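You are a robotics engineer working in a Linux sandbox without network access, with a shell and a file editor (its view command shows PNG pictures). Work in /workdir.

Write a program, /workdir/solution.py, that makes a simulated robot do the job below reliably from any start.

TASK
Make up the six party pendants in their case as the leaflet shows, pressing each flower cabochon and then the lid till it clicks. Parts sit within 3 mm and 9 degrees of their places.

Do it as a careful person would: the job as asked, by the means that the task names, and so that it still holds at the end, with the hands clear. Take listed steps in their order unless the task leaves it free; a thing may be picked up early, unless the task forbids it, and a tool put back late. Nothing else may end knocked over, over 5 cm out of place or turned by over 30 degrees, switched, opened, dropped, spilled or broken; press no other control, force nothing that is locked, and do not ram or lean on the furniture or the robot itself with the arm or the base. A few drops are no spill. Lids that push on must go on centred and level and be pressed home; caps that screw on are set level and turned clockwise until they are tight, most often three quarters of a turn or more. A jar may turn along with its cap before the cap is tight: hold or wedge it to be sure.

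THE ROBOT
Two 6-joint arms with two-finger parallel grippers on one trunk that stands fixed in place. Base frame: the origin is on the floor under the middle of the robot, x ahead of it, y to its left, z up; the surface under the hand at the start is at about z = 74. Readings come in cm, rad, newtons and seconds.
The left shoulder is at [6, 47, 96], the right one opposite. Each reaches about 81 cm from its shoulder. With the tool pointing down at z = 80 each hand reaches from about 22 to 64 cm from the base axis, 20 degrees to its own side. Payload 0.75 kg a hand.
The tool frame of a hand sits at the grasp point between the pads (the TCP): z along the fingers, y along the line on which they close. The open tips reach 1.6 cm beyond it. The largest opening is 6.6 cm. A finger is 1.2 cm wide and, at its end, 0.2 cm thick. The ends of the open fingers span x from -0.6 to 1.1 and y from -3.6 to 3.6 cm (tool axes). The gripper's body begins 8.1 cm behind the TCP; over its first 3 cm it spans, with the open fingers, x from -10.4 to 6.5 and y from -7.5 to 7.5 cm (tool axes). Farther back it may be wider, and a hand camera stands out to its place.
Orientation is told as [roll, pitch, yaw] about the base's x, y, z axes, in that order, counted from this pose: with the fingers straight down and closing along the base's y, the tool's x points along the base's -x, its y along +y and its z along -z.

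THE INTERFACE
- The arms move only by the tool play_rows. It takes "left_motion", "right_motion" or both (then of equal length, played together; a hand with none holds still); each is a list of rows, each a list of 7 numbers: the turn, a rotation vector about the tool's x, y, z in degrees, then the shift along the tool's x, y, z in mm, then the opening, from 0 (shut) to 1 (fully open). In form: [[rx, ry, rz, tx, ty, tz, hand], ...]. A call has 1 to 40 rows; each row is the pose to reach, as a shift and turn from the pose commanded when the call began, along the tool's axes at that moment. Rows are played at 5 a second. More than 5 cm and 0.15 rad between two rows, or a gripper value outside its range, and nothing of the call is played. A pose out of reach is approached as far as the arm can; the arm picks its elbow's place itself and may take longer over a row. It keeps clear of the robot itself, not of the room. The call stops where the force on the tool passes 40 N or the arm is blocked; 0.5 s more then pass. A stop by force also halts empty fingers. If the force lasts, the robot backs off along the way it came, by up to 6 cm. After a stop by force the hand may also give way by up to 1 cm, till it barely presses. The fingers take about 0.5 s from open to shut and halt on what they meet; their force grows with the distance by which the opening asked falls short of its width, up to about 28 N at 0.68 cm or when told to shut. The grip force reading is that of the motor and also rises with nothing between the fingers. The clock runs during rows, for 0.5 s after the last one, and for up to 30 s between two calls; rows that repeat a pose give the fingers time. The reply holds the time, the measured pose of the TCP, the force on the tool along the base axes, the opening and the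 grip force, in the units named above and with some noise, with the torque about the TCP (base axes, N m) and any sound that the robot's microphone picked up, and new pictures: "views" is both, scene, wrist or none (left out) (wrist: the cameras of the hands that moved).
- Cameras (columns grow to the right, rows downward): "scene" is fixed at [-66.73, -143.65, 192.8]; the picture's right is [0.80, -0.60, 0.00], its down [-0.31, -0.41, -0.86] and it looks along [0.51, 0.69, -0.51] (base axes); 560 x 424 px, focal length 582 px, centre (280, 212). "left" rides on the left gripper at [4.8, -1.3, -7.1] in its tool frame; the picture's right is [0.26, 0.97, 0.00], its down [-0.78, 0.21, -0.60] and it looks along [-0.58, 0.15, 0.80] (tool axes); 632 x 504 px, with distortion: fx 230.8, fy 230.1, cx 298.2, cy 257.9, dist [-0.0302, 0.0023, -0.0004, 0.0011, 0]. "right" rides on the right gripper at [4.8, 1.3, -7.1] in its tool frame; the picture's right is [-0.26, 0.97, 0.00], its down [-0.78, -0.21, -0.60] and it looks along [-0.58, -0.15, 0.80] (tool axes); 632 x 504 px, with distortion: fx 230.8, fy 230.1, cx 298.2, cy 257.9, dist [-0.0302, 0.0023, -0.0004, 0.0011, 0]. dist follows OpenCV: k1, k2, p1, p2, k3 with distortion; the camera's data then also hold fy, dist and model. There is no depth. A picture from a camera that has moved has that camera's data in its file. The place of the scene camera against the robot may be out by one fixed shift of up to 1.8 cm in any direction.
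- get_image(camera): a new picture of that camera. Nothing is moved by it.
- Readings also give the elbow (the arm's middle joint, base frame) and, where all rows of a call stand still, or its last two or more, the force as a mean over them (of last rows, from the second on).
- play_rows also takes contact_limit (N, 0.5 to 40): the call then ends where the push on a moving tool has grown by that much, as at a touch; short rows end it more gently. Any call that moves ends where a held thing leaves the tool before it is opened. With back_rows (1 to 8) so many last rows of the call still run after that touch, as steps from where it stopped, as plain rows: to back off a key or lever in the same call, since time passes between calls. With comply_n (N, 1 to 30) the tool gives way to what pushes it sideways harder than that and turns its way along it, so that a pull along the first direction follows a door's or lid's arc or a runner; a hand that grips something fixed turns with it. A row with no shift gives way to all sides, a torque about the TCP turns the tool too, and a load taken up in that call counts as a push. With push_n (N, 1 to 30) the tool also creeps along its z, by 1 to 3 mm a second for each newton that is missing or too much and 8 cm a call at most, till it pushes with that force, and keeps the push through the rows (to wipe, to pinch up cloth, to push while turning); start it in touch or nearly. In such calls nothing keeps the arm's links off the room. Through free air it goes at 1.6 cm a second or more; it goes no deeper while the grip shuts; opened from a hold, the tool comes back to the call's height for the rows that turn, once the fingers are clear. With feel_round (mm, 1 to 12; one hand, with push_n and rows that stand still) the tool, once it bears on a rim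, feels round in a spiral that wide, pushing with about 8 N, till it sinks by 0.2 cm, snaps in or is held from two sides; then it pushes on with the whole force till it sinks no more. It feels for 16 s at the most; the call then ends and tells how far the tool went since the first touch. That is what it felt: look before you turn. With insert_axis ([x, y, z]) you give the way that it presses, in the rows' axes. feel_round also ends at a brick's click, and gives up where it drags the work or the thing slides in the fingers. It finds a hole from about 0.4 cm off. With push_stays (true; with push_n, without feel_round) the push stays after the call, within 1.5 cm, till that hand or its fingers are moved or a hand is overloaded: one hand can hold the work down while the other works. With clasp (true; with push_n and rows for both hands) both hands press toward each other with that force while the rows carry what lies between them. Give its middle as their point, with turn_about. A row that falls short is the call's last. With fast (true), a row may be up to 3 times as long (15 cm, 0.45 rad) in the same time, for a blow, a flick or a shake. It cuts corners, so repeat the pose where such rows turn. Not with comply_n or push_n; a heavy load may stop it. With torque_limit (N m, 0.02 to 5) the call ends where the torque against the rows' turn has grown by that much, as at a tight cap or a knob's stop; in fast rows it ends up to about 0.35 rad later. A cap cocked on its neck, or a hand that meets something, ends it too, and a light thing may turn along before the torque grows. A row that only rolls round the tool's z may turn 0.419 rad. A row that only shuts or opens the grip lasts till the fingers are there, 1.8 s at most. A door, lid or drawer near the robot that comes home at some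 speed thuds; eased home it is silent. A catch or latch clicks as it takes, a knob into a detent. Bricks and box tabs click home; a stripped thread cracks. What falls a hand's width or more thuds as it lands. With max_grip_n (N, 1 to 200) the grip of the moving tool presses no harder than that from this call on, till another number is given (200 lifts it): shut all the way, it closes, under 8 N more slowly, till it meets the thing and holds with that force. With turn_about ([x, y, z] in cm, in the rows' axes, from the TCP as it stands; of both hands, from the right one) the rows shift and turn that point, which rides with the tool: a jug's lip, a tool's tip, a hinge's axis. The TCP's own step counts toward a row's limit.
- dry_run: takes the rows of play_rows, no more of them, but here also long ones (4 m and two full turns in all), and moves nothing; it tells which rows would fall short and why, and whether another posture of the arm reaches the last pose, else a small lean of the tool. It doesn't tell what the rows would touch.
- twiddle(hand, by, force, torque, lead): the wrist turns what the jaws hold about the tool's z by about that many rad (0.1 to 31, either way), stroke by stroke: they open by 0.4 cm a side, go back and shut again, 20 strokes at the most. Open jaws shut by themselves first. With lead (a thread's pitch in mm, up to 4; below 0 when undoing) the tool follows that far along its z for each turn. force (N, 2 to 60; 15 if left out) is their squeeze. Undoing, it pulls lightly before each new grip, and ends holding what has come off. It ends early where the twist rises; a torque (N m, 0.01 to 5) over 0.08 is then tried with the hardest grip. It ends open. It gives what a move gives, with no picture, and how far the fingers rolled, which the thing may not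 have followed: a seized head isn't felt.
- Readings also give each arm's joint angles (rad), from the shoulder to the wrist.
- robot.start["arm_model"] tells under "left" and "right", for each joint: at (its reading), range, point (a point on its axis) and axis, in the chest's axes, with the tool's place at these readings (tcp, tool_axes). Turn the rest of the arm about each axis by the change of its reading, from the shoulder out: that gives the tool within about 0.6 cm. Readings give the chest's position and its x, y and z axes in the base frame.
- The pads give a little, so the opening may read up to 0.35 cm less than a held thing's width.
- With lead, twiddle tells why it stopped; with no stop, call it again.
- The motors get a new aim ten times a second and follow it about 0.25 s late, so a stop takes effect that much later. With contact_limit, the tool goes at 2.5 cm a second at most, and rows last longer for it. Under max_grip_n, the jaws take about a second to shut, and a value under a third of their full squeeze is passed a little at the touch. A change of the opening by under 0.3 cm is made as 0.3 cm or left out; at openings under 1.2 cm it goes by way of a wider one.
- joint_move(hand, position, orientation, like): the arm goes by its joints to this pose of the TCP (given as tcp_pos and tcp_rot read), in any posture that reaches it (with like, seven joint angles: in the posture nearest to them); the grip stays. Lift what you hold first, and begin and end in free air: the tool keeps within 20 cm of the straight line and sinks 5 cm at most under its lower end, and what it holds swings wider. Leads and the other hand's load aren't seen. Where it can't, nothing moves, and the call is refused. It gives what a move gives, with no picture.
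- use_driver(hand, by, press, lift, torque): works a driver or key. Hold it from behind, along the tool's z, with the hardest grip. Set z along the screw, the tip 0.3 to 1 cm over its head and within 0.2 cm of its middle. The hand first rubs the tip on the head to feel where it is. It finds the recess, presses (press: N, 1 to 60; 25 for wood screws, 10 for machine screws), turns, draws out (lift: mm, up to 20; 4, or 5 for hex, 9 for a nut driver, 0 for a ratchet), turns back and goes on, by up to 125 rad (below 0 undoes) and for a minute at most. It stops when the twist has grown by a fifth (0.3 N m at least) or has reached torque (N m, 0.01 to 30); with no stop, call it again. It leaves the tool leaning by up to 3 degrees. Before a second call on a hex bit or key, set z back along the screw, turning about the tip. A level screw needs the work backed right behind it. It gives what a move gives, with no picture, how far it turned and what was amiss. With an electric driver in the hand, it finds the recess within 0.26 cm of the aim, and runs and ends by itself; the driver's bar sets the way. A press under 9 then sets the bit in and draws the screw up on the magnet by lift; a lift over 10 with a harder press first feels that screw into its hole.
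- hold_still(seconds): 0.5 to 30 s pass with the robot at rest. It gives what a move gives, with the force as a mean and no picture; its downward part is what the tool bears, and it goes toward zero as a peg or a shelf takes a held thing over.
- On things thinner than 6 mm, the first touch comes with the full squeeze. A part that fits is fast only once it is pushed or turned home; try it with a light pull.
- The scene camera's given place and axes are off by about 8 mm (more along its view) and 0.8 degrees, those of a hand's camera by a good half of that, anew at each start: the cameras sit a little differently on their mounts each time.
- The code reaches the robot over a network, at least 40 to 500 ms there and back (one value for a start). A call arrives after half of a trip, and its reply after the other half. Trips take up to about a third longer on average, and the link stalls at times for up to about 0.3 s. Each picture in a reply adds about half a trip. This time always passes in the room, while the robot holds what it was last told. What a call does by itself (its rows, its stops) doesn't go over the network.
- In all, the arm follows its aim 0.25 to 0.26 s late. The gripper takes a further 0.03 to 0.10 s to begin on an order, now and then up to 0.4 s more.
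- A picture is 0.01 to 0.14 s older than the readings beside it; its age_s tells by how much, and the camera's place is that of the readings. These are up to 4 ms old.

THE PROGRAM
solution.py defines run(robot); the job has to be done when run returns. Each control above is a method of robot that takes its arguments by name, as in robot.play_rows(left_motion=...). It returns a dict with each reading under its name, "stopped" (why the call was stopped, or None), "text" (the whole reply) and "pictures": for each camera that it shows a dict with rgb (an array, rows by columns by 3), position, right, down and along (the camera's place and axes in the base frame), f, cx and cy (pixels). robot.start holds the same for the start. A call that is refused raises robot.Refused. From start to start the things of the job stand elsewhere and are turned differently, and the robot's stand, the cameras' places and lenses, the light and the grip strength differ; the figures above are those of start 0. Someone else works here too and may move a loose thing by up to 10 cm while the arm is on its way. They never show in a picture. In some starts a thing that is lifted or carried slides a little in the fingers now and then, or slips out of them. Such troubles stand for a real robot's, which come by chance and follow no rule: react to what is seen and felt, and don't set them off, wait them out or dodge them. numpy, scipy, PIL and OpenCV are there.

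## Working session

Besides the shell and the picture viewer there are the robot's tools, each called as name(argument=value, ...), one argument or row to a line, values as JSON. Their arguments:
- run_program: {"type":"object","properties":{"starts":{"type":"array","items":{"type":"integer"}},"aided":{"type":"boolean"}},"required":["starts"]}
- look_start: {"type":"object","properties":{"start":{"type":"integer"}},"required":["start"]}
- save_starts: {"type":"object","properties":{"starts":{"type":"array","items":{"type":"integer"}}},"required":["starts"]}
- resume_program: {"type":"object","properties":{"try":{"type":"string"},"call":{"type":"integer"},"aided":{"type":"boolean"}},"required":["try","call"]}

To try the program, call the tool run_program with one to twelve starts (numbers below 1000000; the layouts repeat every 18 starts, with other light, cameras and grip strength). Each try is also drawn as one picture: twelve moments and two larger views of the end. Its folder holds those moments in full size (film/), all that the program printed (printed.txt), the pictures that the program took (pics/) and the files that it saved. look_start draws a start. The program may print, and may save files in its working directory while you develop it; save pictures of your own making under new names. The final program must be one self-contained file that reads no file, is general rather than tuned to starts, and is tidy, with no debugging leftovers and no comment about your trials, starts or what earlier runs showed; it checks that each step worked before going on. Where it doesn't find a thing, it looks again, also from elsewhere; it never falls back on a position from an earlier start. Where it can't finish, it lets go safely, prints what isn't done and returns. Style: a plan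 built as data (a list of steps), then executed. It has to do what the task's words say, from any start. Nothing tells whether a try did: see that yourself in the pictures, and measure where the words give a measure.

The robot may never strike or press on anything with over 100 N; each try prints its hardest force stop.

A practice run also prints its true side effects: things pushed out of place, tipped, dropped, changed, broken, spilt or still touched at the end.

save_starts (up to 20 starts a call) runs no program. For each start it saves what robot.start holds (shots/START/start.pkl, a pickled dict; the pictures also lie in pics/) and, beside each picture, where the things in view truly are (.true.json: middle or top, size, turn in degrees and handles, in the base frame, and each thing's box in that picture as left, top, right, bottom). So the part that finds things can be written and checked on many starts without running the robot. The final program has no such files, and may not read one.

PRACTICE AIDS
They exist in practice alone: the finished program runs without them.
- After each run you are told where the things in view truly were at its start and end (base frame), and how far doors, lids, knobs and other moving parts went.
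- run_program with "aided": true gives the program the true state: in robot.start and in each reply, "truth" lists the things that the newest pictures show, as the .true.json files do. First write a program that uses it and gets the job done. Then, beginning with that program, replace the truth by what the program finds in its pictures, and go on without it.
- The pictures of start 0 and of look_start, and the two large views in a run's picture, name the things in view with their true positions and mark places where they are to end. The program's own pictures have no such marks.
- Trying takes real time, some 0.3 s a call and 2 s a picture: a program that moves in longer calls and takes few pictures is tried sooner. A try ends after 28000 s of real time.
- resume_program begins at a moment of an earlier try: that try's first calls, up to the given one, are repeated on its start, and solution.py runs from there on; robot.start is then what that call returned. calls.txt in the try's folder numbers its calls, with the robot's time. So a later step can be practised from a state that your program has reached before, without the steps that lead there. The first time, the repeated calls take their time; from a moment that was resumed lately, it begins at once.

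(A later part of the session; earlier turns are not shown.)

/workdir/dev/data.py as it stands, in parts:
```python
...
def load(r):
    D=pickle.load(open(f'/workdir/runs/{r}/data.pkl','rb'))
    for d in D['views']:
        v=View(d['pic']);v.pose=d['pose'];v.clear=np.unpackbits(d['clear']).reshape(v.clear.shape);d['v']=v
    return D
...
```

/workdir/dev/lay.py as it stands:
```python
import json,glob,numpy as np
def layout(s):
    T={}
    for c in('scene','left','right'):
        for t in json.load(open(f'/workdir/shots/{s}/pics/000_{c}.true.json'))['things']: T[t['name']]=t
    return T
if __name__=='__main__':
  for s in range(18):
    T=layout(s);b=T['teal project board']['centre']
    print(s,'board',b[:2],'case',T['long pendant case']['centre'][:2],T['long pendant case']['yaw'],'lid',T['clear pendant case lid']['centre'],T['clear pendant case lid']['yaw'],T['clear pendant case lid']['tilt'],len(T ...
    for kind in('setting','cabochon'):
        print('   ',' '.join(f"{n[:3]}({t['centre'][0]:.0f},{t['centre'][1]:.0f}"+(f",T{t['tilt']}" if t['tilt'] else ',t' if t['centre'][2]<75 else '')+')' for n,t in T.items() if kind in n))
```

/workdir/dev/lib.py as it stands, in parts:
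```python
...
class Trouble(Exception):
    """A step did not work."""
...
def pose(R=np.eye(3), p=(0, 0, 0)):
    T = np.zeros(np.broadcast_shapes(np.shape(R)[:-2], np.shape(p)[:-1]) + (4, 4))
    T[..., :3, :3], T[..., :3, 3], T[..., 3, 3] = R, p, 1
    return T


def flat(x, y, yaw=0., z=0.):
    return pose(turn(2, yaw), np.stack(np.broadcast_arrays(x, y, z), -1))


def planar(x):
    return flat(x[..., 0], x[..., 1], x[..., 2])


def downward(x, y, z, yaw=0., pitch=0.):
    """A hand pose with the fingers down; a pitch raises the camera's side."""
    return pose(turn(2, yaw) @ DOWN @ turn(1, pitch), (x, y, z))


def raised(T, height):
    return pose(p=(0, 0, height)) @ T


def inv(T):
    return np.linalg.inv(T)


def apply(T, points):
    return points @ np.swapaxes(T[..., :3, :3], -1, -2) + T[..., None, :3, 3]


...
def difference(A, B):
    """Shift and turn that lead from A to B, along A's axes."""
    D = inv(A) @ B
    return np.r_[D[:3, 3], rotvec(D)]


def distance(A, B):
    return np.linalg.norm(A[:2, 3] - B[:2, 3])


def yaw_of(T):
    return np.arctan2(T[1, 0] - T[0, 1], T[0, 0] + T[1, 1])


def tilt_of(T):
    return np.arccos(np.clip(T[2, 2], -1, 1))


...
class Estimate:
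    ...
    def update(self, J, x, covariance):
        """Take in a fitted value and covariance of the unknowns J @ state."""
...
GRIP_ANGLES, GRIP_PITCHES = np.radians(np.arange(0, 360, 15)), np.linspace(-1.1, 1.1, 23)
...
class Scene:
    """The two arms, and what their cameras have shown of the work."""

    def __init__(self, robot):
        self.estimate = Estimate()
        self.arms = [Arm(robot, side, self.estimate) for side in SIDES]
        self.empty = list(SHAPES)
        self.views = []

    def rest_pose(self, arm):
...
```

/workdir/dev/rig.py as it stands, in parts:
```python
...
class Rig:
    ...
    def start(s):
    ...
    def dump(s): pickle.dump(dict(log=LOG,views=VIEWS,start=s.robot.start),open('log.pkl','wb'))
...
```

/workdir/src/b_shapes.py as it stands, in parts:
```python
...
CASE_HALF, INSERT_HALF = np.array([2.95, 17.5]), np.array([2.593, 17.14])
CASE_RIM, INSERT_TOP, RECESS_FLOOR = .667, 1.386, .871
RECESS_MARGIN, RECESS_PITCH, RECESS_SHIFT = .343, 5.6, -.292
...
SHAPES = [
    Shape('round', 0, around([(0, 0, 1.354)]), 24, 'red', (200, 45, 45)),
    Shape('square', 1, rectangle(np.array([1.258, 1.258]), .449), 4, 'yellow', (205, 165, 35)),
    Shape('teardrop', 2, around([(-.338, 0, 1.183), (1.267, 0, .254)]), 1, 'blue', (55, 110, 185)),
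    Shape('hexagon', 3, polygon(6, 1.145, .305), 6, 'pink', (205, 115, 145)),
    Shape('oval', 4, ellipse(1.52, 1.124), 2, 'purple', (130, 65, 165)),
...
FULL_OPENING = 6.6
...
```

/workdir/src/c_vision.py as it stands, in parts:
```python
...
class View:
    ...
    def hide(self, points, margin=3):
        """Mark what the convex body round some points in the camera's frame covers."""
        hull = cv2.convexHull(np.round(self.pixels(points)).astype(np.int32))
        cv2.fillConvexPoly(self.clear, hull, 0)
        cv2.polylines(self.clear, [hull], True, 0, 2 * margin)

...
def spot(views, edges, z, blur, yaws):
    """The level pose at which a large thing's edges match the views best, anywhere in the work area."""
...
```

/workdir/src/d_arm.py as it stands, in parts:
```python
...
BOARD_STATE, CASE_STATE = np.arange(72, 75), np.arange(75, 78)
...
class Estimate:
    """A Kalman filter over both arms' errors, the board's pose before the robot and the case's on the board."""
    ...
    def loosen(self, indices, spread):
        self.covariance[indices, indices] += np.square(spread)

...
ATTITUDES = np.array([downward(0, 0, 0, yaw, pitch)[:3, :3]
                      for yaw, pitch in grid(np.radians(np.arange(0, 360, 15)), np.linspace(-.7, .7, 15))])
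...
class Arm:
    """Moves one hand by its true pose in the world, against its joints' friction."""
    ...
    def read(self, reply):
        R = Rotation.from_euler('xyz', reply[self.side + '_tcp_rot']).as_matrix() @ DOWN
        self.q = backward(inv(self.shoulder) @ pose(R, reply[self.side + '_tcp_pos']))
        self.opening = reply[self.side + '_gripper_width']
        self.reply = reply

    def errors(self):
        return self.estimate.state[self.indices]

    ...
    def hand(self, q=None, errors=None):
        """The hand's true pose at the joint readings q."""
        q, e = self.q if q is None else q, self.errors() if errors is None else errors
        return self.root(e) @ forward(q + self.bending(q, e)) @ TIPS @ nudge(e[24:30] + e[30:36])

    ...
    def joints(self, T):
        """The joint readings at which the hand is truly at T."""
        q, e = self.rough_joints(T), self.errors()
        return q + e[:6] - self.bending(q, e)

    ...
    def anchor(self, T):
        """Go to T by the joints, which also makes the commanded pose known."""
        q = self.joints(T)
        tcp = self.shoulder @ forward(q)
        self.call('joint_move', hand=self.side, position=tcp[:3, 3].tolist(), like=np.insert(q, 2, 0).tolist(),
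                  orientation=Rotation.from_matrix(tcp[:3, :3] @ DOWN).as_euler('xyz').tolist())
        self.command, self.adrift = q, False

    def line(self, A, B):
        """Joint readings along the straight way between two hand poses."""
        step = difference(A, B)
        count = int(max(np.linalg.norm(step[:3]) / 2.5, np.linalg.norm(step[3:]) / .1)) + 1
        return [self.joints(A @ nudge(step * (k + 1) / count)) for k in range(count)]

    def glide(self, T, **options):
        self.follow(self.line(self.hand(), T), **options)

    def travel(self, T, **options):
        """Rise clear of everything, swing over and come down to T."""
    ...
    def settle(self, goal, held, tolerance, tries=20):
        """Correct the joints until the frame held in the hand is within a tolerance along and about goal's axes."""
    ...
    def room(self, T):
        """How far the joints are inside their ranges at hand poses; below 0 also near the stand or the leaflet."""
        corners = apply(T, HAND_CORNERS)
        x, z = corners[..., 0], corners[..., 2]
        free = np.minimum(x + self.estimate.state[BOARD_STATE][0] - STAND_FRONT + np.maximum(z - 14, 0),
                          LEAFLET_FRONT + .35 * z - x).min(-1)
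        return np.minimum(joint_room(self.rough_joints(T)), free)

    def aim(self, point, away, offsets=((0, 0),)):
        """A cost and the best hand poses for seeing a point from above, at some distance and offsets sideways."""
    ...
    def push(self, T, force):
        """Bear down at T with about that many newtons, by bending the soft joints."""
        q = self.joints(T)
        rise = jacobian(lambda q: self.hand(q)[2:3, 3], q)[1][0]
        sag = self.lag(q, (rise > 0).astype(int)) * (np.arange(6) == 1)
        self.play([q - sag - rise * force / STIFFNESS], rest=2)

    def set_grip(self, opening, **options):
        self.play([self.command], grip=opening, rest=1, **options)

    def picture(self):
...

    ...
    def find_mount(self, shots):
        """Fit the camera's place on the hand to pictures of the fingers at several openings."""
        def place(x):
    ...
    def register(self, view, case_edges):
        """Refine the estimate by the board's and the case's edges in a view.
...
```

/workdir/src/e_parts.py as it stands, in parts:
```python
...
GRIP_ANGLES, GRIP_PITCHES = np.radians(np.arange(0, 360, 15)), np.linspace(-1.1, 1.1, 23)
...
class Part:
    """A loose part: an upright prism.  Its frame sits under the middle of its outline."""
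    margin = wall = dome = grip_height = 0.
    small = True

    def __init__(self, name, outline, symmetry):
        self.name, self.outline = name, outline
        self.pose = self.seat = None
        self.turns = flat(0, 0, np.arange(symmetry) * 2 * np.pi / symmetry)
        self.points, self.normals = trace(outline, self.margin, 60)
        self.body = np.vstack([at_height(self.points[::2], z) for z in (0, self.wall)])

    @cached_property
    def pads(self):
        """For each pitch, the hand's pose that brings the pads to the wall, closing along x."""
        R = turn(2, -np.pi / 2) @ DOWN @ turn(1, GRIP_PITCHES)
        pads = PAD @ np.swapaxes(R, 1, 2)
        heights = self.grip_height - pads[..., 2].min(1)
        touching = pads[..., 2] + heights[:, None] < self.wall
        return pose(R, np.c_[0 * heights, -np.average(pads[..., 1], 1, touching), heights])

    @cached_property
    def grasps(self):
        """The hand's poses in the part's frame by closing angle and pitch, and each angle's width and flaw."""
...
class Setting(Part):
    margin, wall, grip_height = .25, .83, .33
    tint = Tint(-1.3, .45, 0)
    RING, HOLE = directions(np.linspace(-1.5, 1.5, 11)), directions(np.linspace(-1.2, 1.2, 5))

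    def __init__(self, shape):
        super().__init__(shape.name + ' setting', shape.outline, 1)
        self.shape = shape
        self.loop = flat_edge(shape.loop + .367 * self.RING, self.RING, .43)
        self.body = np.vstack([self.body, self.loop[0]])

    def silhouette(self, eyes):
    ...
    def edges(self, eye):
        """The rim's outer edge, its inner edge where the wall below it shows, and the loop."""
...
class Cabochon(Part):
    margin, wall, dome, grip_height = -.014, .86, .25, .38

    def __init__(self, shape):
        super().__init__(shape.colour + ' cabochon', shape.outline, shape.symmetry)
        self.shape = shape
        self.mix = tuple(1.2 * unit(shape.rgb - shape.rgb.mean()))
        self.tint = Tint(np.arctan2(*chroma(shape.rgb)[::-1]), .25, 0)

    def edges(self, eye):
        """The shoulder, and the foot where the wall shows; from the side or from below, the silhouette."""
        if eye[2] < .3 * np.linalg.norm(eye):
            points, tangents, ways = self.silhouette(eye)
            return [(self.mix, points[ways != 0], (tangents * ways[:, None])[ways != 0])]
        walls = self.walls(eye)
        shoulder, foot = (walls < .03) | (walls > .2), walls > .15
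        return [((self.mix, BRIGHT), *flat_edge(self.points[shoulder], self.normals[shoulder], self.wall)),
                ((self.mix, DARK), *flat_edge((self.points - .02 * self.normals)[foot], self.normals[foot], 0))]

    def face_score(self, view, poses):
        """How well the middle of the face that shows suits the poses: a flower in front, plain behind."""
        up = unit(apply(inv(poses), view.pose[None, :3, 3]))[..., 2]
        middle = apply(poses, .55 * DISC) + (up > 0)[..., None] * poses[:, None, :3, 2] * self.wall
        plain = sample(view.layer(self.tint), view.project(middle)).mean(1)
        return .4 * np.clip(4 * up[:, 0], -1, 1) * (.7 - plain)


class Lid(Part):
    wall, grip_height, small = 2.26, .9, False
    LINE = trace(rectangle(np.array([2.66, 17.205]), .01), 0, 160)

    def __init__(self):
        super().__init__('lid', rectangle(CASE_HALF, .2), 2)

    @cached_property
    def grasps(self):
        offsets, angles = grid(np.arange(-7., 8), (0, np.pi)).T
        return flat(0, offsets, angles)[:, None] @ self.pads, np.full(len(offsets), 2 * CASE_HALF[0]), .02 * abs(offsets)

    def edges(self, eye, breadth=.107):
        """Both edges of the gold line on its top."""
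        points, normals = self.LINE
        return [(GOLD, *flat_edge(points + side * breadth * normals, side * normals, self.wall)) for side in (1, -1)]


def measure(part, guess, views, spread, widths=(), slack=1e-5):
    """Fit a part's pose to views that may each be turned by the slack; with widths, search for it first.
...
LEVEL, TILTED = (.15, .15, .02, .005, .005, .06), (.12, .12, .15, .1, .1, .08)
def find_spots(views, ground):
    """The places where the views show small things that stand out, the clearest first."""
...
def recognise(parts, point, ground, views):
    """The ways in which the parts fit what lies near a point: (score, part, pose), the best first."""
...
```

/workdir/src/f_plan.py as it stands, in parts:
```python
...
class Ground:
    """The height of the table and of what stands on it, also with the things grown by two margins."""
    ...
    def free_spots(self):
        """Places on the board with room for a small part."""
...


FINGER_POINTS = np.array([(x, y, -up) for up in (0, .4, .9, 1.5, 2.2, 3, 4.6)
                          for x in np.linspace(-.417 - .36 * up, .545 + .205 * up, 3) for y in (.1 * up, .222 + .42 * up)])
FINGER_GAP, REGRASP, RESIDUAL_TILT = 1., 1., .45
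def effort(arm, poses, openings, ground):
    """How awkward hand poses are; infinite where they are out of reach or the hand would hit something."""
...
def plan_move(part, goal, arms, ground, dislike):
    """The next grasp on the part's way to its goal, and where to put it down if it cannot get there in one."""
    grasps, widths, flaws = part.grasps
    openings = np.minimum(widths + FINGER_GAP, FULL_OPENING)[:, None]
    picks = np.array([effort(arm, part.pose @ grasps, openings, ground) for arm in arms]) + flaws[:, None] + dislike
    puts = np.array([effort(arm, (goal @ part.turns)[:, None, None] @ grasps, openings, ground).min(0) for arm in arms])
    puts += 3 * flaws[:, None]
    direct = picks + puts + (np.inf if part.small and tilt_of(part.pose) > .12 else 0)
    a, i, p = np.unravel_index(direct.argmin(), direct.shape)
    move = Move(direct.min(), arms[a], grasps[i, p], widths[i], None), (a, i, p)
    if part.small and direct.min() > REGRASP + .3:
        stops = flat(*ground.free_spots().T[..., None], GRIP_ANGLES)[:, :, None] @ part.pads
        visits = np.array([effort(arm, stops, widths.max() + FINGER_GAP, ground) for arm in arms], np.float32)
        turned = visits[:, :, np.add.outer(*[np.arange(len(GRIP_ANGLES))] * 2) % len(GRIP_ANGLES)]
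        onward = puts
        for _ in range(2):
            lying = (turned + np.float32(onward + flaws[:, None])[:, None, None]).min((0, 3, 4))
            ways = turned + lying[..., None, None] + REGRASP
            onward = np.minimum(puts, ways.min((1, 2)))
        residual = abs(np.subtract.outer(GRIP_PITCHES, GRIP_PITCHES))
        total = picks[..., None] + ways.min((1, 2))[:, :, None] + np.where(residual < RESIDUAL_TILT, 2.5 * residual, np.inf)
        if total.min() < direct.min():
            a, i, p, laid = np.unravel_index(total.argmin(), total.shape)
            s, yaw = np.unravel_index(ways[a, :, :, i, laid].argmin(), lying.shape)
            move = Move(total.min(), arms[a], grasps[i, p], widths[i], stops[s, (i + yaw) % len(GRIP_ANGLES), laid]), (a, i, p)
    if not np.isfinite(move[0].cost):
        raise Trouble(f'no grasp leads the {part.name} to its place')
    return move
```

```bash
cd /workdir; python3 - <<'E'
p='src/d_arm.py';s=open(p).read()
s=s.replace("like=np.insert(q, 2, 0).tolist(),\n                  orientation=Rotation.from_matrix(tcp[:3, :3] @ DOWN).as_euler('xyz').tolist())","\n                  orientation=Rotation.from_matrix(tcp[:3, :3] @ DOWN).as_euler('xyz').tolist(),\n                  like=list(self.reply[self.side + '_joint angles']))").replace("tolist(), \n","tolist(),\n")
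open(p,'w').write(s)
p='src/f_plan.py';s=open(p).read()
s=s.rstrip()+'\n\n\n'
open(p,'w').write(s)
E
cat > src/g_scene.py <<'E'
# ---------------------------------------------------------------- looking about

SIDES = {'left': 1, 'right': -1}
CALIBRATION = [(-4, 10, 7, 0, .3), (-2, 12, 9, -1.6, 0), (3, 16, 7, 1.2, 0), (0, 24, 9, -2.4, -.2)]
SURVEYS = [[(9, 8), (-9, 8), (-9, 29), (9, 29)],
           [(0, 2), (14, 17), (13, 37), (0, 38), (-13, 38), (-14, 17)]]
SLANTS = [(-5, 0), (2.5, 4.5), (2.5, -4.5)]
FAR, NEAR, RECOGNISED = 27., 14.5, .8


class Scene:
    """The two arms, and what their cameras have shown of the work."""

    def __init__(self, robot):
        self.estimate = Estimate()
        self.arms = [Arm(robot, side, self.estimate) for side in SIDES]
        self.settings = {shape: Setting(shape) for shape in SHAPES}
        self.cabochons = {shape: Cabochon(shape) for shape in SHAPES}
        self.lid = Lid()
        self.parts = [*self.settings.values(), *self.cabochons.values(), self.lid]
        self.working = set()

    def ground(self, *without):
        return Ground(self.estimate.case, [part for part in self.parts if part.pose is not None and part not in without])

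    def case_edges(self):
        topmost = [self.settings[shape] if self.cabochons[shape].seat is None else self.cabochons[shape] for shape in SHAPES]
        return case_edges([part.shape for part in topmost if part.seat is None],
                          [part for part in topmost if part.seat is not None])

    def rest_pose(self, arm):
        return inv(self.estimate.board) @ downward(32, 42 * SIDES[arm.side], 22, -.2 * SIDES[arm.side])

    def use(self, *arms):
        """Clear the work area for some arms."""
        for arm in self.arms:
            if arm in self.working and arm not in arms:
                arm.travel(self.rest_pose(arm), grip=FULL_OPENING)
        self.working = set(arms)

    def look(self, arm):
        """Take a picture and bring the estimate up to date with it."""
        view = arm.view()
        clear = view.clear.copy()
        if arm.load is not None and arm.load.small:
            view.hide(apply(inv(arm.mount) @ arm.held, arm.load.body), 6)
        view.case_met = arm.register(view, self.case_edges())
        view.clear = clear
        for part in self.parts:
            if part.seat is not None:
                part.pose = self.estimate.case @ part.seat
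        return view

    def watch(self, point, away, offsets=((0, 0),)):
        """Views of a point, by the arm that suits best."""
        aims = {arm: arm.aim(point, away, offsets) for arm in self.arms}
        arm = min(aims, key=lambda arm: aims[arm][0] - .02 * point[1] * SIDES[arm.side] - .2 * (arm in self.working))
        self.use(arm)
        views = []
        for T in aims[arm][1]:
            arm.travel(T, grip=FULL_OPENING)
            views.append(self.look(arm))
        return views

    def calibrate(self):
        """Learn each camera's place on its hand, where the board and the case are, and each arm's errors."""
        for arm in self.arms:
            arm.anchor(self.rest_pose(arm))
            for opening in (2.5, 3.5, 1.5):
                wide = arm.picture(), arm.opening
                arm.set_grip(opening)
                found = arm.find_mount([wide, (arm.picture(), arm.opening)])
                arm.set_grip(FULL_OPENING)
                if found:
                    break
        for arm in self.arms:
            sign = SIDES[arm.side]
            self.use(arm)
            arm.travel(inv(self.estimate.board) @ downward(42, 14 * sign, 24, 0, .3))
            if arm is self.arms[0]:
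                self.estimate.state[BOARD_STATE] += spot([arm.view()], board_edges, 0, 1., np.arange(-.6, .61, .05))
                self.spot_case(arm)
            self.look(arm)
            for x, y, z, yaw, pitch in CALIBRATION:
                T = downward(x, y * sign, z, yaw * sign, pitch)
                if arm.room(T) > 0:
                    arm.travel(T)
                    self.look(arm)

    def spot_case(self, arm):
        empty = [shape for shape in SHAPES if self.settings[shape].seat is None]
        self.estimate.state[CASE_STATE] = spot([arm.view()], case_edges(empty), 1.2, .4, np.arange(-1.5, 1.51, .05))

    def find_case(self, arm):
        """Look for the case from high above, after it was not seen where expected."""
        for y in (0, 8, 16):
            arm.travel(arm.aim(np.array([0, y * SIDES[arm.side], 0]), FAR)[1][0])
            if self.look(arm).case_met:
                return
            self.spot_case(arm)
            self.estimate.loosen(CASE_STATE, (.5, .5, .03))
            if self.look(arm).case_met:
                return
        raise Trouble('the case is not to be seen')

    def find_lid(self, views):
        lid, lid.pose = self.lid, None
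        guess = planar(spot(views, lambda eye: lid.edges(eye, .35), lid.wall, .25, np.arange(-1.5, 1.51, .03)))
        guess = raised(guess, self.ground()(apply(guess, lid.body)).max())
        close = [view for end in (1, -1) for view in self.watch(apply(guess, np.array([(0, 13 * end, 0)]))[0], NEAR + 4)]
        T, met = measure(lid, guess, close, (.4, .4, .4, .02, .05, .02), (6, 4, 3, 2))
        if met.min() > .5:
            lid.pose = T

    def identify(self, point):
        """Look closely at what lies at a point, and take it for the loose part that fits best."""
        loose = [part for part in self.parts if part.small and part.seat is None]
        ground = self.ground(*loose)
        views = self.watch(np.r_[point, ground(point)], NEAR, SLANTS)
        found = [way for way in recognise(loose, point, ground, views) if way[0] > RECOGNISED]
        if found:
            _, part, T = max(found, key=lambda way: way[0] + .1 * (way[1].pose is None))
            for other in loose:
                if other.pose is not None and distance(other.pose, T) < 1:
                    other.pose = None
            part.pose = T

    def find(self, *wanted):
        """Look for the wanted parts that are missing: near where they last were, then all over."""
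        def missing():
            return [part for part in wanted if part.pose is None]

        def known(point, parts):
            return any(part.pose is not None and np.linalg.norm(part.pose[:2, 3] - point) < 1.5 for part in parts)
        tours = [[(x, y * sign) for sign in (1, -1) for x, y in survey[::-sign]] for survey in SURVEYS]
        last = [part.last_place for part in missing() if part.last_place is not None]
        for count, tour in enumerate([last, *tours, *tours]):
            if not tour or not missing():
                continue
            views = [view for point in tour for view in self.watch(np.r_[point, 0], FAR)]
            if self.lid.pose is None:
                self.find_lid(views)
            small = [part for part in self.parts if part.small]
            trusted = [part for part in small if count < 3 or part.seat is not None]
            spots = [point for point in find_spots(views, self.ground(*small))[:16] if not known(point, trusted)]
            if count == 0:
                spots = [point for point in spots if np.linalg.norm(point - last[0]) < 13]
            while spots and missing():
                here = next(iter(self.working)).hand()[:2, 3]
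                spots.sort(key=lambda point: np.linalg.norm(point - (here if count else last[0])) + 99 * (point[1] * here[1] < 0))
                self.identify(spots.pop(0))
        if missing():
            raise Trouble('not found: ' + ', '.join(part.name for part in missing()))


E
cat > src/h_job.py <<'E'
# ---------------------------------------------------------------- doing the job

HOVER, ATTEMPTS = 3.5, 14
PICK_TOLERANCE = np.array([.2, .15, .12, .05, .05, .05])
LAY_TOLERANCE = np.array([.5, .5, .1, .08, .08, .1])
PRESS_TOLERANCE = np.array([.15, .15, .2, .1, .1, .1])
PRESS_FORCES = (6, 12, 16, 20, 24, 28, 32)


class Job:
    """The hands' work: each action checks its own result and raises Trouble where it failed."""

    def __init__(self, robot):
        self.scene = Scene(robot)
        self.arms = self.scene.arms

    def home(self, part):
        """Where a part belongs, in the case's frame."""
        if isinstance(part, Cabochon):
            return raised(self.scene.settings[part.shape].seat, SETTING_FLOOR)
        return part.shape.recess if part.small else flat(0, 0, z=CASE_RIM)

    def track(self, part, arm):
        """Measure a part anew from the hand that comes for it."""
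        spread = TILTED if tilt_of(part.pose) > .05 else LEVEL
        T, met = measure(part, part.pose, [self.scene.look(arm)], np.multiply(spread, part.slack), (5, 3, 2))
        if met[0] < .5:
            part.lose()
            raise Trouble(f'the {part.name} is not where it was')
        part.pose = T

    def check_hold(self, arm, *helpers):
        """Measure how the load sits in the hand."""
        views = [self.scene.look(arm) for arm in (arm, *helpers)]
        part, guess = arm.load, arm.hand() @ arm.held
        for scale, widths in ((1, ()), (3, (8, 5, 3, 2))):
            T, met = measure(part, guess, views, scale * np.array(part.play), widths)
            if met[0] > .6:
                arm.held = inv(arm.hand()) @ T
                return views[0]
        raise Trouble(f'the {part.name} is not seen in the hand')

    def pick(self, part, move):
        arm, grasp = move.arm, move.grasp
        self.scene.use(arm)
        arm.travel(part.pose @ grasp @ pose(p=(0, 0, -HOVER)), grip=min(move.width + FINGER_GAP, FULL_OPENING))
        self.track(part, arm)
        arm.glide(part.pose @ grasp @ pose(p=(0, 0, -1.2)))
        self.track(part, arm)
        arm.settle(raised(part.pose @ grasp, 1.), np.eye(4), 1.5 * PICK_TOLERANCE, 5)
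        arm.glide(part.pose @ grasp @ pose(p=(0, 0, -.3)))
        arm.settle(part.pose @ grasp, np.eye(4), PICK_TOLERANCE)
        arm.load, arm.held = part, inv(arm.hand()) @ part.pose
        arm.set_grip(0)
        if abs(arm.opening + .1 - move.width) > .5:
            raise Trouble(f'the fingers did not close on the {part.name} as they should')
        arm.glide(raised(arm.hand(), HOVER + (not part.small)))
        self.check_hold(arm)

    def release(self, arm):
        part = arm.load
        part.pose, arm.load = arm.hand() @ arm.held, None
        arm.set_grip(min(arm.opening + FINGER_GAP, FULL_OPENING))
        arm.glide(raised(arm.hand(), HOVER))

    def lay(self, arm, stop):
        """Put the load down on the board, for a new grasp."""
        part = arm.load
        arm.travel(raised(stop, 2.))
        self.check_hold(arm)
        lowest = min(apply(stop @ arm.held, part.body)[:, 2].min(), apply(stop, FINGER_POINTS)[:, 2].min() - .1)
        stop = raised(stop, .12 - lowest)
        arm.glide(raised(stop, .4))
        arm.settle(stop, np.eye(4), LAY_TOLERANCE)
        self.release(arm)
        part.pose = flat(*part.pose[:2, 3], yaw_of(part.pose))

    def insert(self, arm):
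        """Bring the load over its place in the case and let it drop in."""
        part, scene = arm.load, self.scene
        homes, ground = self.home(part) @ part.turns, scene.ground(part)
        home = homes[effort(arm, raised(scene.estimate.case @ homes, part.drop) @ inv(arm.held), 0, ground).argmin()]

        def goal(above=0.):
            return raised(scene.estimate.case @ home, part.drop + above)
        helpers = [] if part.small else [other for other in self.arms if other is not arm]
        for helper in helpers:
            scene.use(arm, helper)
            helper.travel(helper.aim(apply(scene.estimate.case, np.array([(0, 23 * SIDES[helper.side], 0)]))[0], 17)[1][0])
            scene.look(helper)
        arm.travel(goal(1.5) @ inv(arm.held))
        if not self.check_hold(arm, *helpers).case_met:
            scene.use(arm)
            scene.find_case(arm)
            arm.travel(goal(1.5) @ inv(arm.held))
            self.check_hold(arm)
        arm.glide(goal(.4) @ inv(arm.held))
        self.check_hold(arm, *helpers)
        for attempt in range(4):
            arm.settle(goal(), arm.held, part.tolerance)
            self.check_hold(arm, *helpers)
            if np.linalg.norm(difference(goal(), arm.hand() @ arm.held) / part.tolerance) < 1.4 + .2 * attempt:
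                break
        self.release(arm)
        self.check_seat(part, home, arm, *helpers)

    def check_seat(self, part, home, *arms):
        """See whether a part lies in its place."""
        scene = self.scene
        views = [scene.look(arm) for arm in arms]
        if part.small:
            views += scene.watch((scene.estimate.case @ home)[:3, 3], NEAR - 2, SLANTS[1:])
        T, met = measure(part, raised(scene.estimate.case @ home, part.rest), views,
                         np.multiply(TILTED, part.slack), (4, 3, 2), slack=.002)
        miss = difference(scene.estimate.case @ home, T)
        if met.mean() < .5 or (abs(miss) > part.seated).any():
            part.lose()
            raise Trouble(f'the {part.name} did not drop into its place')
        part.pose, part.seat = T, home @ flat(*miss[[0, 1, 5]], part.rest)

    def put(self, part):
        """Bring a part to its place, by way of the board if one grasp won't do."""
        scene = self.scene
        for _ in range(5):
            if part.seat is not None:
                return
            scene.find(part)
            goal = raised(scene.estimate.case @ self.home(part), part.drop)
            move, choice = plan_move(part, goal, self.arms, scene.ground(part), part.dislike)
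            part.dislike[choice[0], choice[1]] += .5
            self.pick(part, move)
            part.dislike[:] = 0
            if move.stop is None:
                return self.insert(move.arm)
            self.lay(move.arm, move.stop)
        raise Trouble(f'no grasp leads the {part.name} to its place')

    def press(self, part):
        """Press the middle of a part with the shut fingers, harder and harder until it clicks."""
        self.put(part)
        scene, top = self.scene, part.wall + part.dome
        tips = ATTITUDES @ pose(p=(0, 0, 0))[:3, :3]
        lowest = np.clip(-8 * ATTITUDES[:, 2, 0], -1, 1)[:, None] * .417 * ATTITUDES[:, :, 0]
        poses = pose(ATTITUDES, (0, 0, top) - lowest)
        costs = np.array([effort(arm, raised(part.pose @ poses, .5), 0, scene.ground()) + .2 * (arm not in scene.working)
                          for arm in self.arms])
        a, k = np.unravel_index(costs.argmin(), costs.shape)
        arm = self.arms[a]
        scene.use(arm)
        arm.travel(raised(part.pose @ poses[k], 2.), grip=4.)
        scene.look(arm)
        arm.glide(raised(part.pose @ poses[k], .6), grip=0)
        arm.settle(raised(part.pose @ poses[k], .3), np.eye(4), PRESS_TOLERANCE)
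        clicks = arm.clicks
        try:
            for force in PRESS_FORCES:
                arm.push(part.pose @ poses[k], force)
                if arm.clicks > clicks:
                    break
        except Trouble:
            pass
        arm.back_off()
        if arm.clicks == clicks:
            part.lose()
            raise Trouble(f'the {part.name} did not click')
        part.seat = raised(part.seat, -part.rest)

    def recover(self):
        """Get both hands empty and clear of the work, whatever went wrong."""
        for arm in self.arms:
            part = arm.load
            if part is not None:
                arm.set_grip(0)
                if arm.opening < 1 or apply(arm.hand() @ arm.held, part.body)[:, 2].min() < 1:
                    part.pose, arm.load = arm.hand() @ arm.held, None
                    arm.set_grip(min(arm.opening + FINGER_GAP, FULL_OPENING))
            if arm in self.scene.working:
                arm.back_off()
            if arm.load is not None:
                self.set_aside(arm)
            if part is not None:
                part.lose()

    def set_aside(self, arm):
        part, ground = arm.load, self.scene.ground(arm.load)
        if part.small:
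            spots = ground.free_spots()
            stops = flat(*spots.T[..., None], GRIP_ANGLES) @ pose(inv(arm.held)[:3, :3], inv(arm.held)[:3, 3])
            stop = raised(stops.reshape(-1, 4, 4)[effort(arm, raised(stops, .5), arm.opening + FINGER_GAP, ground).argmin()], .3)
        else:
            stop = raised(part.pose, .3) @ inv(arm.held)
        arm.travel(stop)
        self.release(arm)

    def carry_out(self, step):
        for attempt in range(ATTEMPTS):
            try:
                if attempt:
                    self.recover()
                return step.action(*step.things)
            except Trouble as trouble:
                print(f'{step.words}: {trouble}')
        raise Trouble('it failed too often')


Step = namedtuple('Step', 'words action things')


def make_plan(job):
    scene = job.scene
    plan = [Step('find the board and the case', scene.calibrate, ()), Step('find the parts', scene.find, scene.parts)]
    plan += [Step(f'lay the {part.name} in its recess', job.put, [part]) for part in scene.settings.values()]
    for part in [*scene.cabochons.values(), scene.lid]:
        plan += [Step(f'put the {part.name} on', job.put, [part]), Step(f'press the {part.name} home', job.press, [part])]
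    return plan + [Step('take the hands away', scene.use, ())]


def run(robot):
    job = Job(robot)
    plan = make_plan(job)
    for done, step in enumerate(plan):
        try:
            job.carry_out(step)
        except Trouble:
            print('Not done: ' + '; '.join(step.words for step in plan[done:]))
            return
    print('All six pendants are made up and the case is shut.')
E
python3 - <<'E'
p='/workdir/src/e_parts.py';s=open(p).read()
s=s.replace("""    margin = wall = dome = grip_height = 0.
    small = True
""","""    margin = wall = dome = grip_height = 0.
    small, slack, play = True, 1., (.1, .1, .1, .06, .06, .05)
""")
s=s.replace("self.pose = self.seat = None\n","self.pose = self.seat = self.last_place = None\n")
s=s.replace("""    @cached_property
    def pads(self):""","""    def lose(self):
        if self.pose is not None:
            self.last_place = self.pose[:2, 3]
        self.pose = self.seat = None

    @cached_property
    def dislike(self):
        return np.zeros((2, *self.grasps[0].shape[:2]))

    @cached_property
    def pads(self):""")
s=s.replace("""    tint = Tint(-1.3, .45, 0)
""","""    drop, rest, tolerance, seated = .67, 0., np.array([.06, .06, .12, .05, .05, .03]), (.2, .2, .2, .1, .1, .15)
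    tint = Tint(-1.3, .45, 0)
""")
s=s.replace("""-.014, .86, .25, .38
""","""-.014, .86, .25, .38
    drop, rest, tolerance, seated = .8, .25, np.array([.08, .08, .12, .06, .06, .04]), (.2, .2, .55, .2, .2, .15)
""")
s=s.replace("""2.26, .9, False
""","""2.26, .9, False
    slack, play = (1, 2, 2, 1, .5, .3), (.1, .3, .1, .02, .03, .02)
    drop, rest, tolerance, seated = .9, .06, np.array([.06, .06, .12, .008, .03, .004]), (.2, .2, .3, .02, .06, .02)
""")
open(p,'w').write(s)
p='/workdir/src/b_shapes.py';s=open(p).read()
s=s.replace("CASE_RIM, INSERT_TOP, RECESS_FLOOR = .667, 1.386, .871","CASE_RIM, INSERT_TOP, RECESS_FLOOR, SETTING_FLOOR = .667, 1.386, .871, .15")
open(p,'w').write(s)
p='/workdir/src/d_arm.py';s=open(p).read()
s=s.replace("""    def line(self""","""    def back_off(self):
        \"\"\"Rise from whatever the hand touches.\"\"\"
        self.play([self.joints(raised(self.hand(), 4.))])
        if self.adrift:
            self.anchor(raised(self.hand(), 1.))

    def line(self""")
open(p,'w').write(s)
E
grep -h "released\|pressed" runs/01[01]*/out.txt | cut -c1-170
```

```text
released [-0.044 -0.017 -0.017 -0.003  0.013 -0.02 ] [0.988] [([47.0, 1.2, 76.3], -91.0, 0)]
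released [-0.096 -0.125  0.128  0.118 -0.081 -0.003] [0.746] [([46.6, 1.1, 76.9], -93.0, 0)]
pressed [-0.123 -0.01   0.225  0.022  0.002 -0.029] [0.143] [([45.8, 0.1, 76.9], -93.0, 0)]
released [ 0.016 -0.032 -0.043 -0.013 -0.011 -0.003] [0.938] [([46.2, 5.7, 76.3], -91.0, 0)]
released [-0.145 -0.008  0.108  0.013 -0.039 -0.014] [1.] [([46.0, 5.7, 76.9], -93.0, 0)]
pressed [ 0.016 -0.084 -0.103  0.049  0.005  0.007] [0.137] [([44.7, 4.1, 76.9], -93.0, 0)]
released [-0.061 -0.065 -0.025  0.001  0.006 -0.007] [0.988] [([47.0, 1.1, 76.3], -90.0, 0)]
released [-0.28  -0.008  0.195  0.106 -0.019  0.049] [0.897] [([46.7, 1.3, 76.9], -88.0, 0)]
pressed [ 0.09   0.071  0.202 -0.224 -0.023 -0.017] [0.333] [([46.7, 1.3, 76.8], -89.0, 0)]
```

```bash
cd /workdir; sed -i 's/1.386, .871, .15/1.386, .871, .25/' src/b_shapes.py; sed -i 's/drop, rest, tolerance, seated = .8, .25,/drop, rest, tolerance, seated = .7, .13,/' src/e_parts.py; ls runs/015_start10/pics | head -8; ls runs/015_start10/pics | wc -l; head -12 runs/015_start10/calls.txt; du -sh runs; df -h /workdir | tail -1; python3 -c "
import json;d=json.load(open('runs/015_start10/pics/'+sorted(__import__('os').listdir('runs/015_start10/pics'))[8]));print(d)" | cut -c1-600
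```

```text
000_left.json
000_left.png
000_right.json
000_right.png
000_scene.json
000_scene.png
002_left.json
002_left.png
96
1 1.6 s joint_move
2 2.6 s play_rows
3 4.1 s play_rows
4 5.1 s play_rows
5 6.7 s play_rows
6 9.0 s joint_move
7 10.0 s play_rows
8 11.5 s play_rows
9 12.5 s play_rows
10 14.1 s play_rows
11 18.1 s play_rows
12 19.0 s play_rows
1.1G	runs
/dev/vda        252G  3.0G   79G   4% /
{'position': [27.37, 41.63, 105.28], 'right': [-0.0551, 0.9985, 0.0057], 'down': [0.8153, 0.0417, 0.5775], 'along': [0.5765, 0.0365, -0.8163], 'f': 230.8, 'cx': 298.2, 'cy': 257.9, 'fy': 230.1, 'dist': [-0.0302, 0.0023, -0.0004, 0.0011, 0], 'model': 'radial', 'age_s': 0.041}
```

```bash
cd /workdir; cat > dev/harness.py <<'E'


# ======== dev logging
import pickle as _pk, builtins as _b, time as _time
np.set_printoptions(precision=2,suppress=True,linewidth=200)
_run=run
def run(robot):
    out=open('out.txt','w');D=dict(views=[],events=[]);n=[0];truth={t['name']:t for t in robot.start.get('truth',[])};last=[robot.start]
    def log(*a): _b.print(f'[{n[0]}]',*a,file=out,flush=True)
    g=globals()
    def pr(*a): log('PRINT',*a);_b.print(*a)
    g['print']=pr;g['log']=log
    def wrap(obj,name,after=None,before=None):
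        f=obj[name] if isinstance(obj,dict) else getattr(obj,name)
        def w(*a,**k):
            if before: before(*a,**k)
            r=f(*a,**k)
            if after: after(r,*a,**k)
            return r
        obj.__setitem__(name,w) if isinstance(obj,dict) else setattr(obj,name,w)
    def called(r,arm,control,**k):
        n[0]+=1;truth.update({t['name']:t for t in arm.reply.get('truth',[])});last[0]=arm.reply
        if arm.reply.get('heard') or arm.reply['stopped']: log('   !!',arm.side,arm.reply.get('heard'),arm.reply['stopped'],arm.reply[arm.side+'_force'],arm.hand()[:3,3],arm.opening)
    wrap(Arm,'call',called)
    def tr(part):
        k=[t for m,t in truth.items() if m.startswith(part.name.split()[0].replace('lid','clear'))]
        return (k[0]['centre'],k[0]['yaw'],k[0]['tilt']) if k else ''
    def ps(T): return '(%.2f %.2f %.2f y%.0f t%.0f)'%(*T[:3,3],np.degrees(yaw_of(T)),np.degrees(tilt_of(T)))
    def looked(v,s,arm):
        v.n=n[0];D['views'].append(dict(n=n[0],side=arm.side,pose=v.pose,hand=arm.hand(),clear=np.packbits(v.clear),case=s.estimate.case,board=s.estimate.board,truth=dict(truth)))
        if v.case_met is False or arm.info[1]: log('   reg',arm.side,v.case_met,arm.info,ps(s.estimate.case))
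    wrap(Scene,'look',looked)
    quiet=[0]
    def measured(r,part,guess,views,spread,widths=(),**k):
        if not quiet[0]: log('   m',part.name[:8],difference(guess,r[0]),r[1]);D['events'].append(('measure',part.name,guess,[v.n for v in views],r[0]))
    wrap(g,'measure',measured)
    def recog(r,parts,point,ground,views):
        quiet[0]=0;log('  recog',point,[(p.name[:8],round(float(s),2),ps(T) if i==0 else int(np.degrees(tilt_of(T)))) for i,(s,p,T) in enumerate(r[:3])],tr(r[0][1]) if r else '');D['events'].append(('recog',point,[v.n for v in views]))
    wrap(g,'recognise',recog,lambda *a:quiet.__setitem__(0,1))
    wrap(g,'find_spots',lambda r,*a:log('  spots',r.round(0).astype(int).tolist()))
    wrap(g,'plan_move',lambda r,part,*a:log('  plan',part.name,ps(part.pose),'%.1f'%r[0].cost,r[0].arm.side,r[1][1]*15,'%.1f'%GRIP_PITCHES[r[1][2]],'stop '+ps(r[0].stop) if r[0].stop is not None else 'direct',tr(part)),
        lambda part,goal,arms,*a:D['events'].append(('plan',part.name,{p.name:(p.pose,p.seat) for p in J[0].scene.parts},arms[0].estimate.state.copy(),[a.mount for a in arms])))
    m=[0]
    wrap(Arm,'settle',lambda r,arm,goal,held,tol,*a:log('   settle',r,n[0]-m[0],difference(goal,arm.hand()@held)),lambda *a:m.__setitem__(0,n[0]))
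    wrap(Arm,'push',lambda r,arm,T,f:log('   push',f,arm.hand()[:3,3]-T[:3,3],arm.reply[arm.side+'_force']))
    J=[]
    wrap(Job,'__init__',lambda r,j,*a:J.append(j))
    wrap(Job,'carry_out',lambda r,j,step:log('DONE',step.words,'t=%.0f'%last[0]['t'],*[tr(p) for p in step.things[:1]],'case',truth.get('long pendant case',{}).get('centre'),ps(j.scene.estimate.case)))
    wrap(Job,'pick',lambda r,j,part,move:log('  picked','%.2f %.2f'%(move.arm.opening,move.width),difference(inv(move.grasp),move.arm.held)))
    wrap(Job,'release',None,lambda j,arm:log('  release',tr(arm.load)))
    wrap(Job,'check_seat',lambda r,j,part,*a:log('  seated',tr(part)))
    wrap(Arm,'find_mount',lambda r,a,*k:log('mount',r))
    try: _run(robot)
    finally: log('END',last[0]['t'],'cpu %.0f'%_time.process_time());_pk.dump(D,open('data.pkl','wb'))
E
cat > dev/build.sh <<'E'
#!/bin/bash
cd /workdir; cat src/[a-y]_*.py > dev/lib.py; cat dev/lib.py dev/harness.py > solution.py; python3 -c "import solution"
E
dev/build.sh
```

```text
(no output)
```

run_program(
  starts=[2],
  aided=true,
)

```text
start 2: the program ran to its end; ended at 1695 s after 900 calls; force stops 0; side effects: pp lid is still touched; picture: runs/016_start2/film.png
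truly, at the start (base frame, cm): round pendant setting middle [51.5, 35.9, 75.5], turned -139.0 degrees; square pendant setting middle [28.9, 11.9, 75.5], turned 122.0 degrees; teardrop pendant setting middle [56.8, 16.2, 75.5], turned -136.0 degrees; hexagon pendant setting middle [55.0, 7.0, 75.5], turned -122.0 degrees; oval pendant setting middle [51.7, 27.1, 75.5], turned -125.0 degrees; triangle pendant setting middle [57.2, 39.1, 75.0], turned 3.0 degrees; red flower cabochon middle [30.4, -26.3, 75.7], turned -175.0 degrees; yellow flower cabochon middle [32.0, -19.4, 75.7], turned 139.0 degrees; blue flower cabochon middle [57.0, -10.3, 75.7], turned -105.0 degrees; pink flower cabochon middle [52.8, -3.2, 75.7], turned -99.0 degrees; purple flower cabochon middle [45.6, -29.9, 75.7], turned 55.0 degrees; green flower cabochon middle [57.6, -16.2, 75.7], turned -77.0 degrees; clear pendant case lid middle [36.0, 4.0, 76.2], turned -90.0 degrees; teal project board middle [43.5, 4.0, 74.5], turned -90.0 degrees; long pendant case middle [47.0, 4.0, 75.8], turned -90.0 degrees
truly, at the end (base frame, cm): square pendant setting middle [46.4, 12.3, 76.3], turned -89.0 degrees; teardrop pendant setting middle [46.4, 6.7, 76.3], turned -89.0 degrees; hexagon pendant setting middle [46.4, 1.0, 76.3], turned -91.0 degrees; oval pendant setting middle [46.5, -4.6, 76.3], turned -89.0 degrees; triangle pendant setting middle [46.5, -10.2, 76.3], turned -90.0 degrees; red flower cabochon middle [46.0, 17.9, 76.8], turned 133.0 degrees; yellow flower cabochon middle [46.1, 12.3, 76.8], turned 0.0 degrees; blue flower cabochon middle [46.1, 6.7, 76.8], turned -91.0 degrees; pink flower cabochon middle [46.1, 1.0, 76.8], turned -91.0 degrees; purple flower cabochon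 middle [46.2, -4.6, 76.8], turned 91.0 degrees; green flower cabochon middle [46.3, -10.2, 76.8], turned -91.0 degrees; clear pendant case lid middle [34.2, 5.8, 79.1], turned -90.0 degrees; teal project board middle [43.5, 4.0, 74.5], turned -90.0 degrees; long pendant case middle [46.5, 3.9, 75.8], turned -90.0 degrees; pendant set leaflet middle [77.9, 15.1, 87.3], turned -83.0 degrees
lay the triangle setting in its recess: the left arm was held up (stopped in row 4 (left hand): the held thing left the tool; the commanded pose is now the measured one)
lay the triangle setting in its recess: the triangle setting is not seen in the hand
put the lid on: the case is not to be seen
put the lid on: the left arm was held up (out of reach)
put the lid on: the left arm was held up (out of reach)
put the lid on: the left arm was held up (out of reach)
put the lid on: the left arm was held up (out of reach)
put the lid on: the left arm was held up (out of reach)
put the lid on: the left arm was held up (out of reach)
put the lid on: the left arm was held up (out of reach)
put the lid on: the left arm was held up (out of reach)
put the lid on: the left arm was held up (out of reach)
put the lid on: the left arm was held up (out of reach)
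put the lid on: the left arm was held up (out of reach)
put the lid on: the left arm was held up (out of reach)
put the lid on: the left arm was held up (out of reach)
Not done: put the lid on; press the lid home; take the hands away
```

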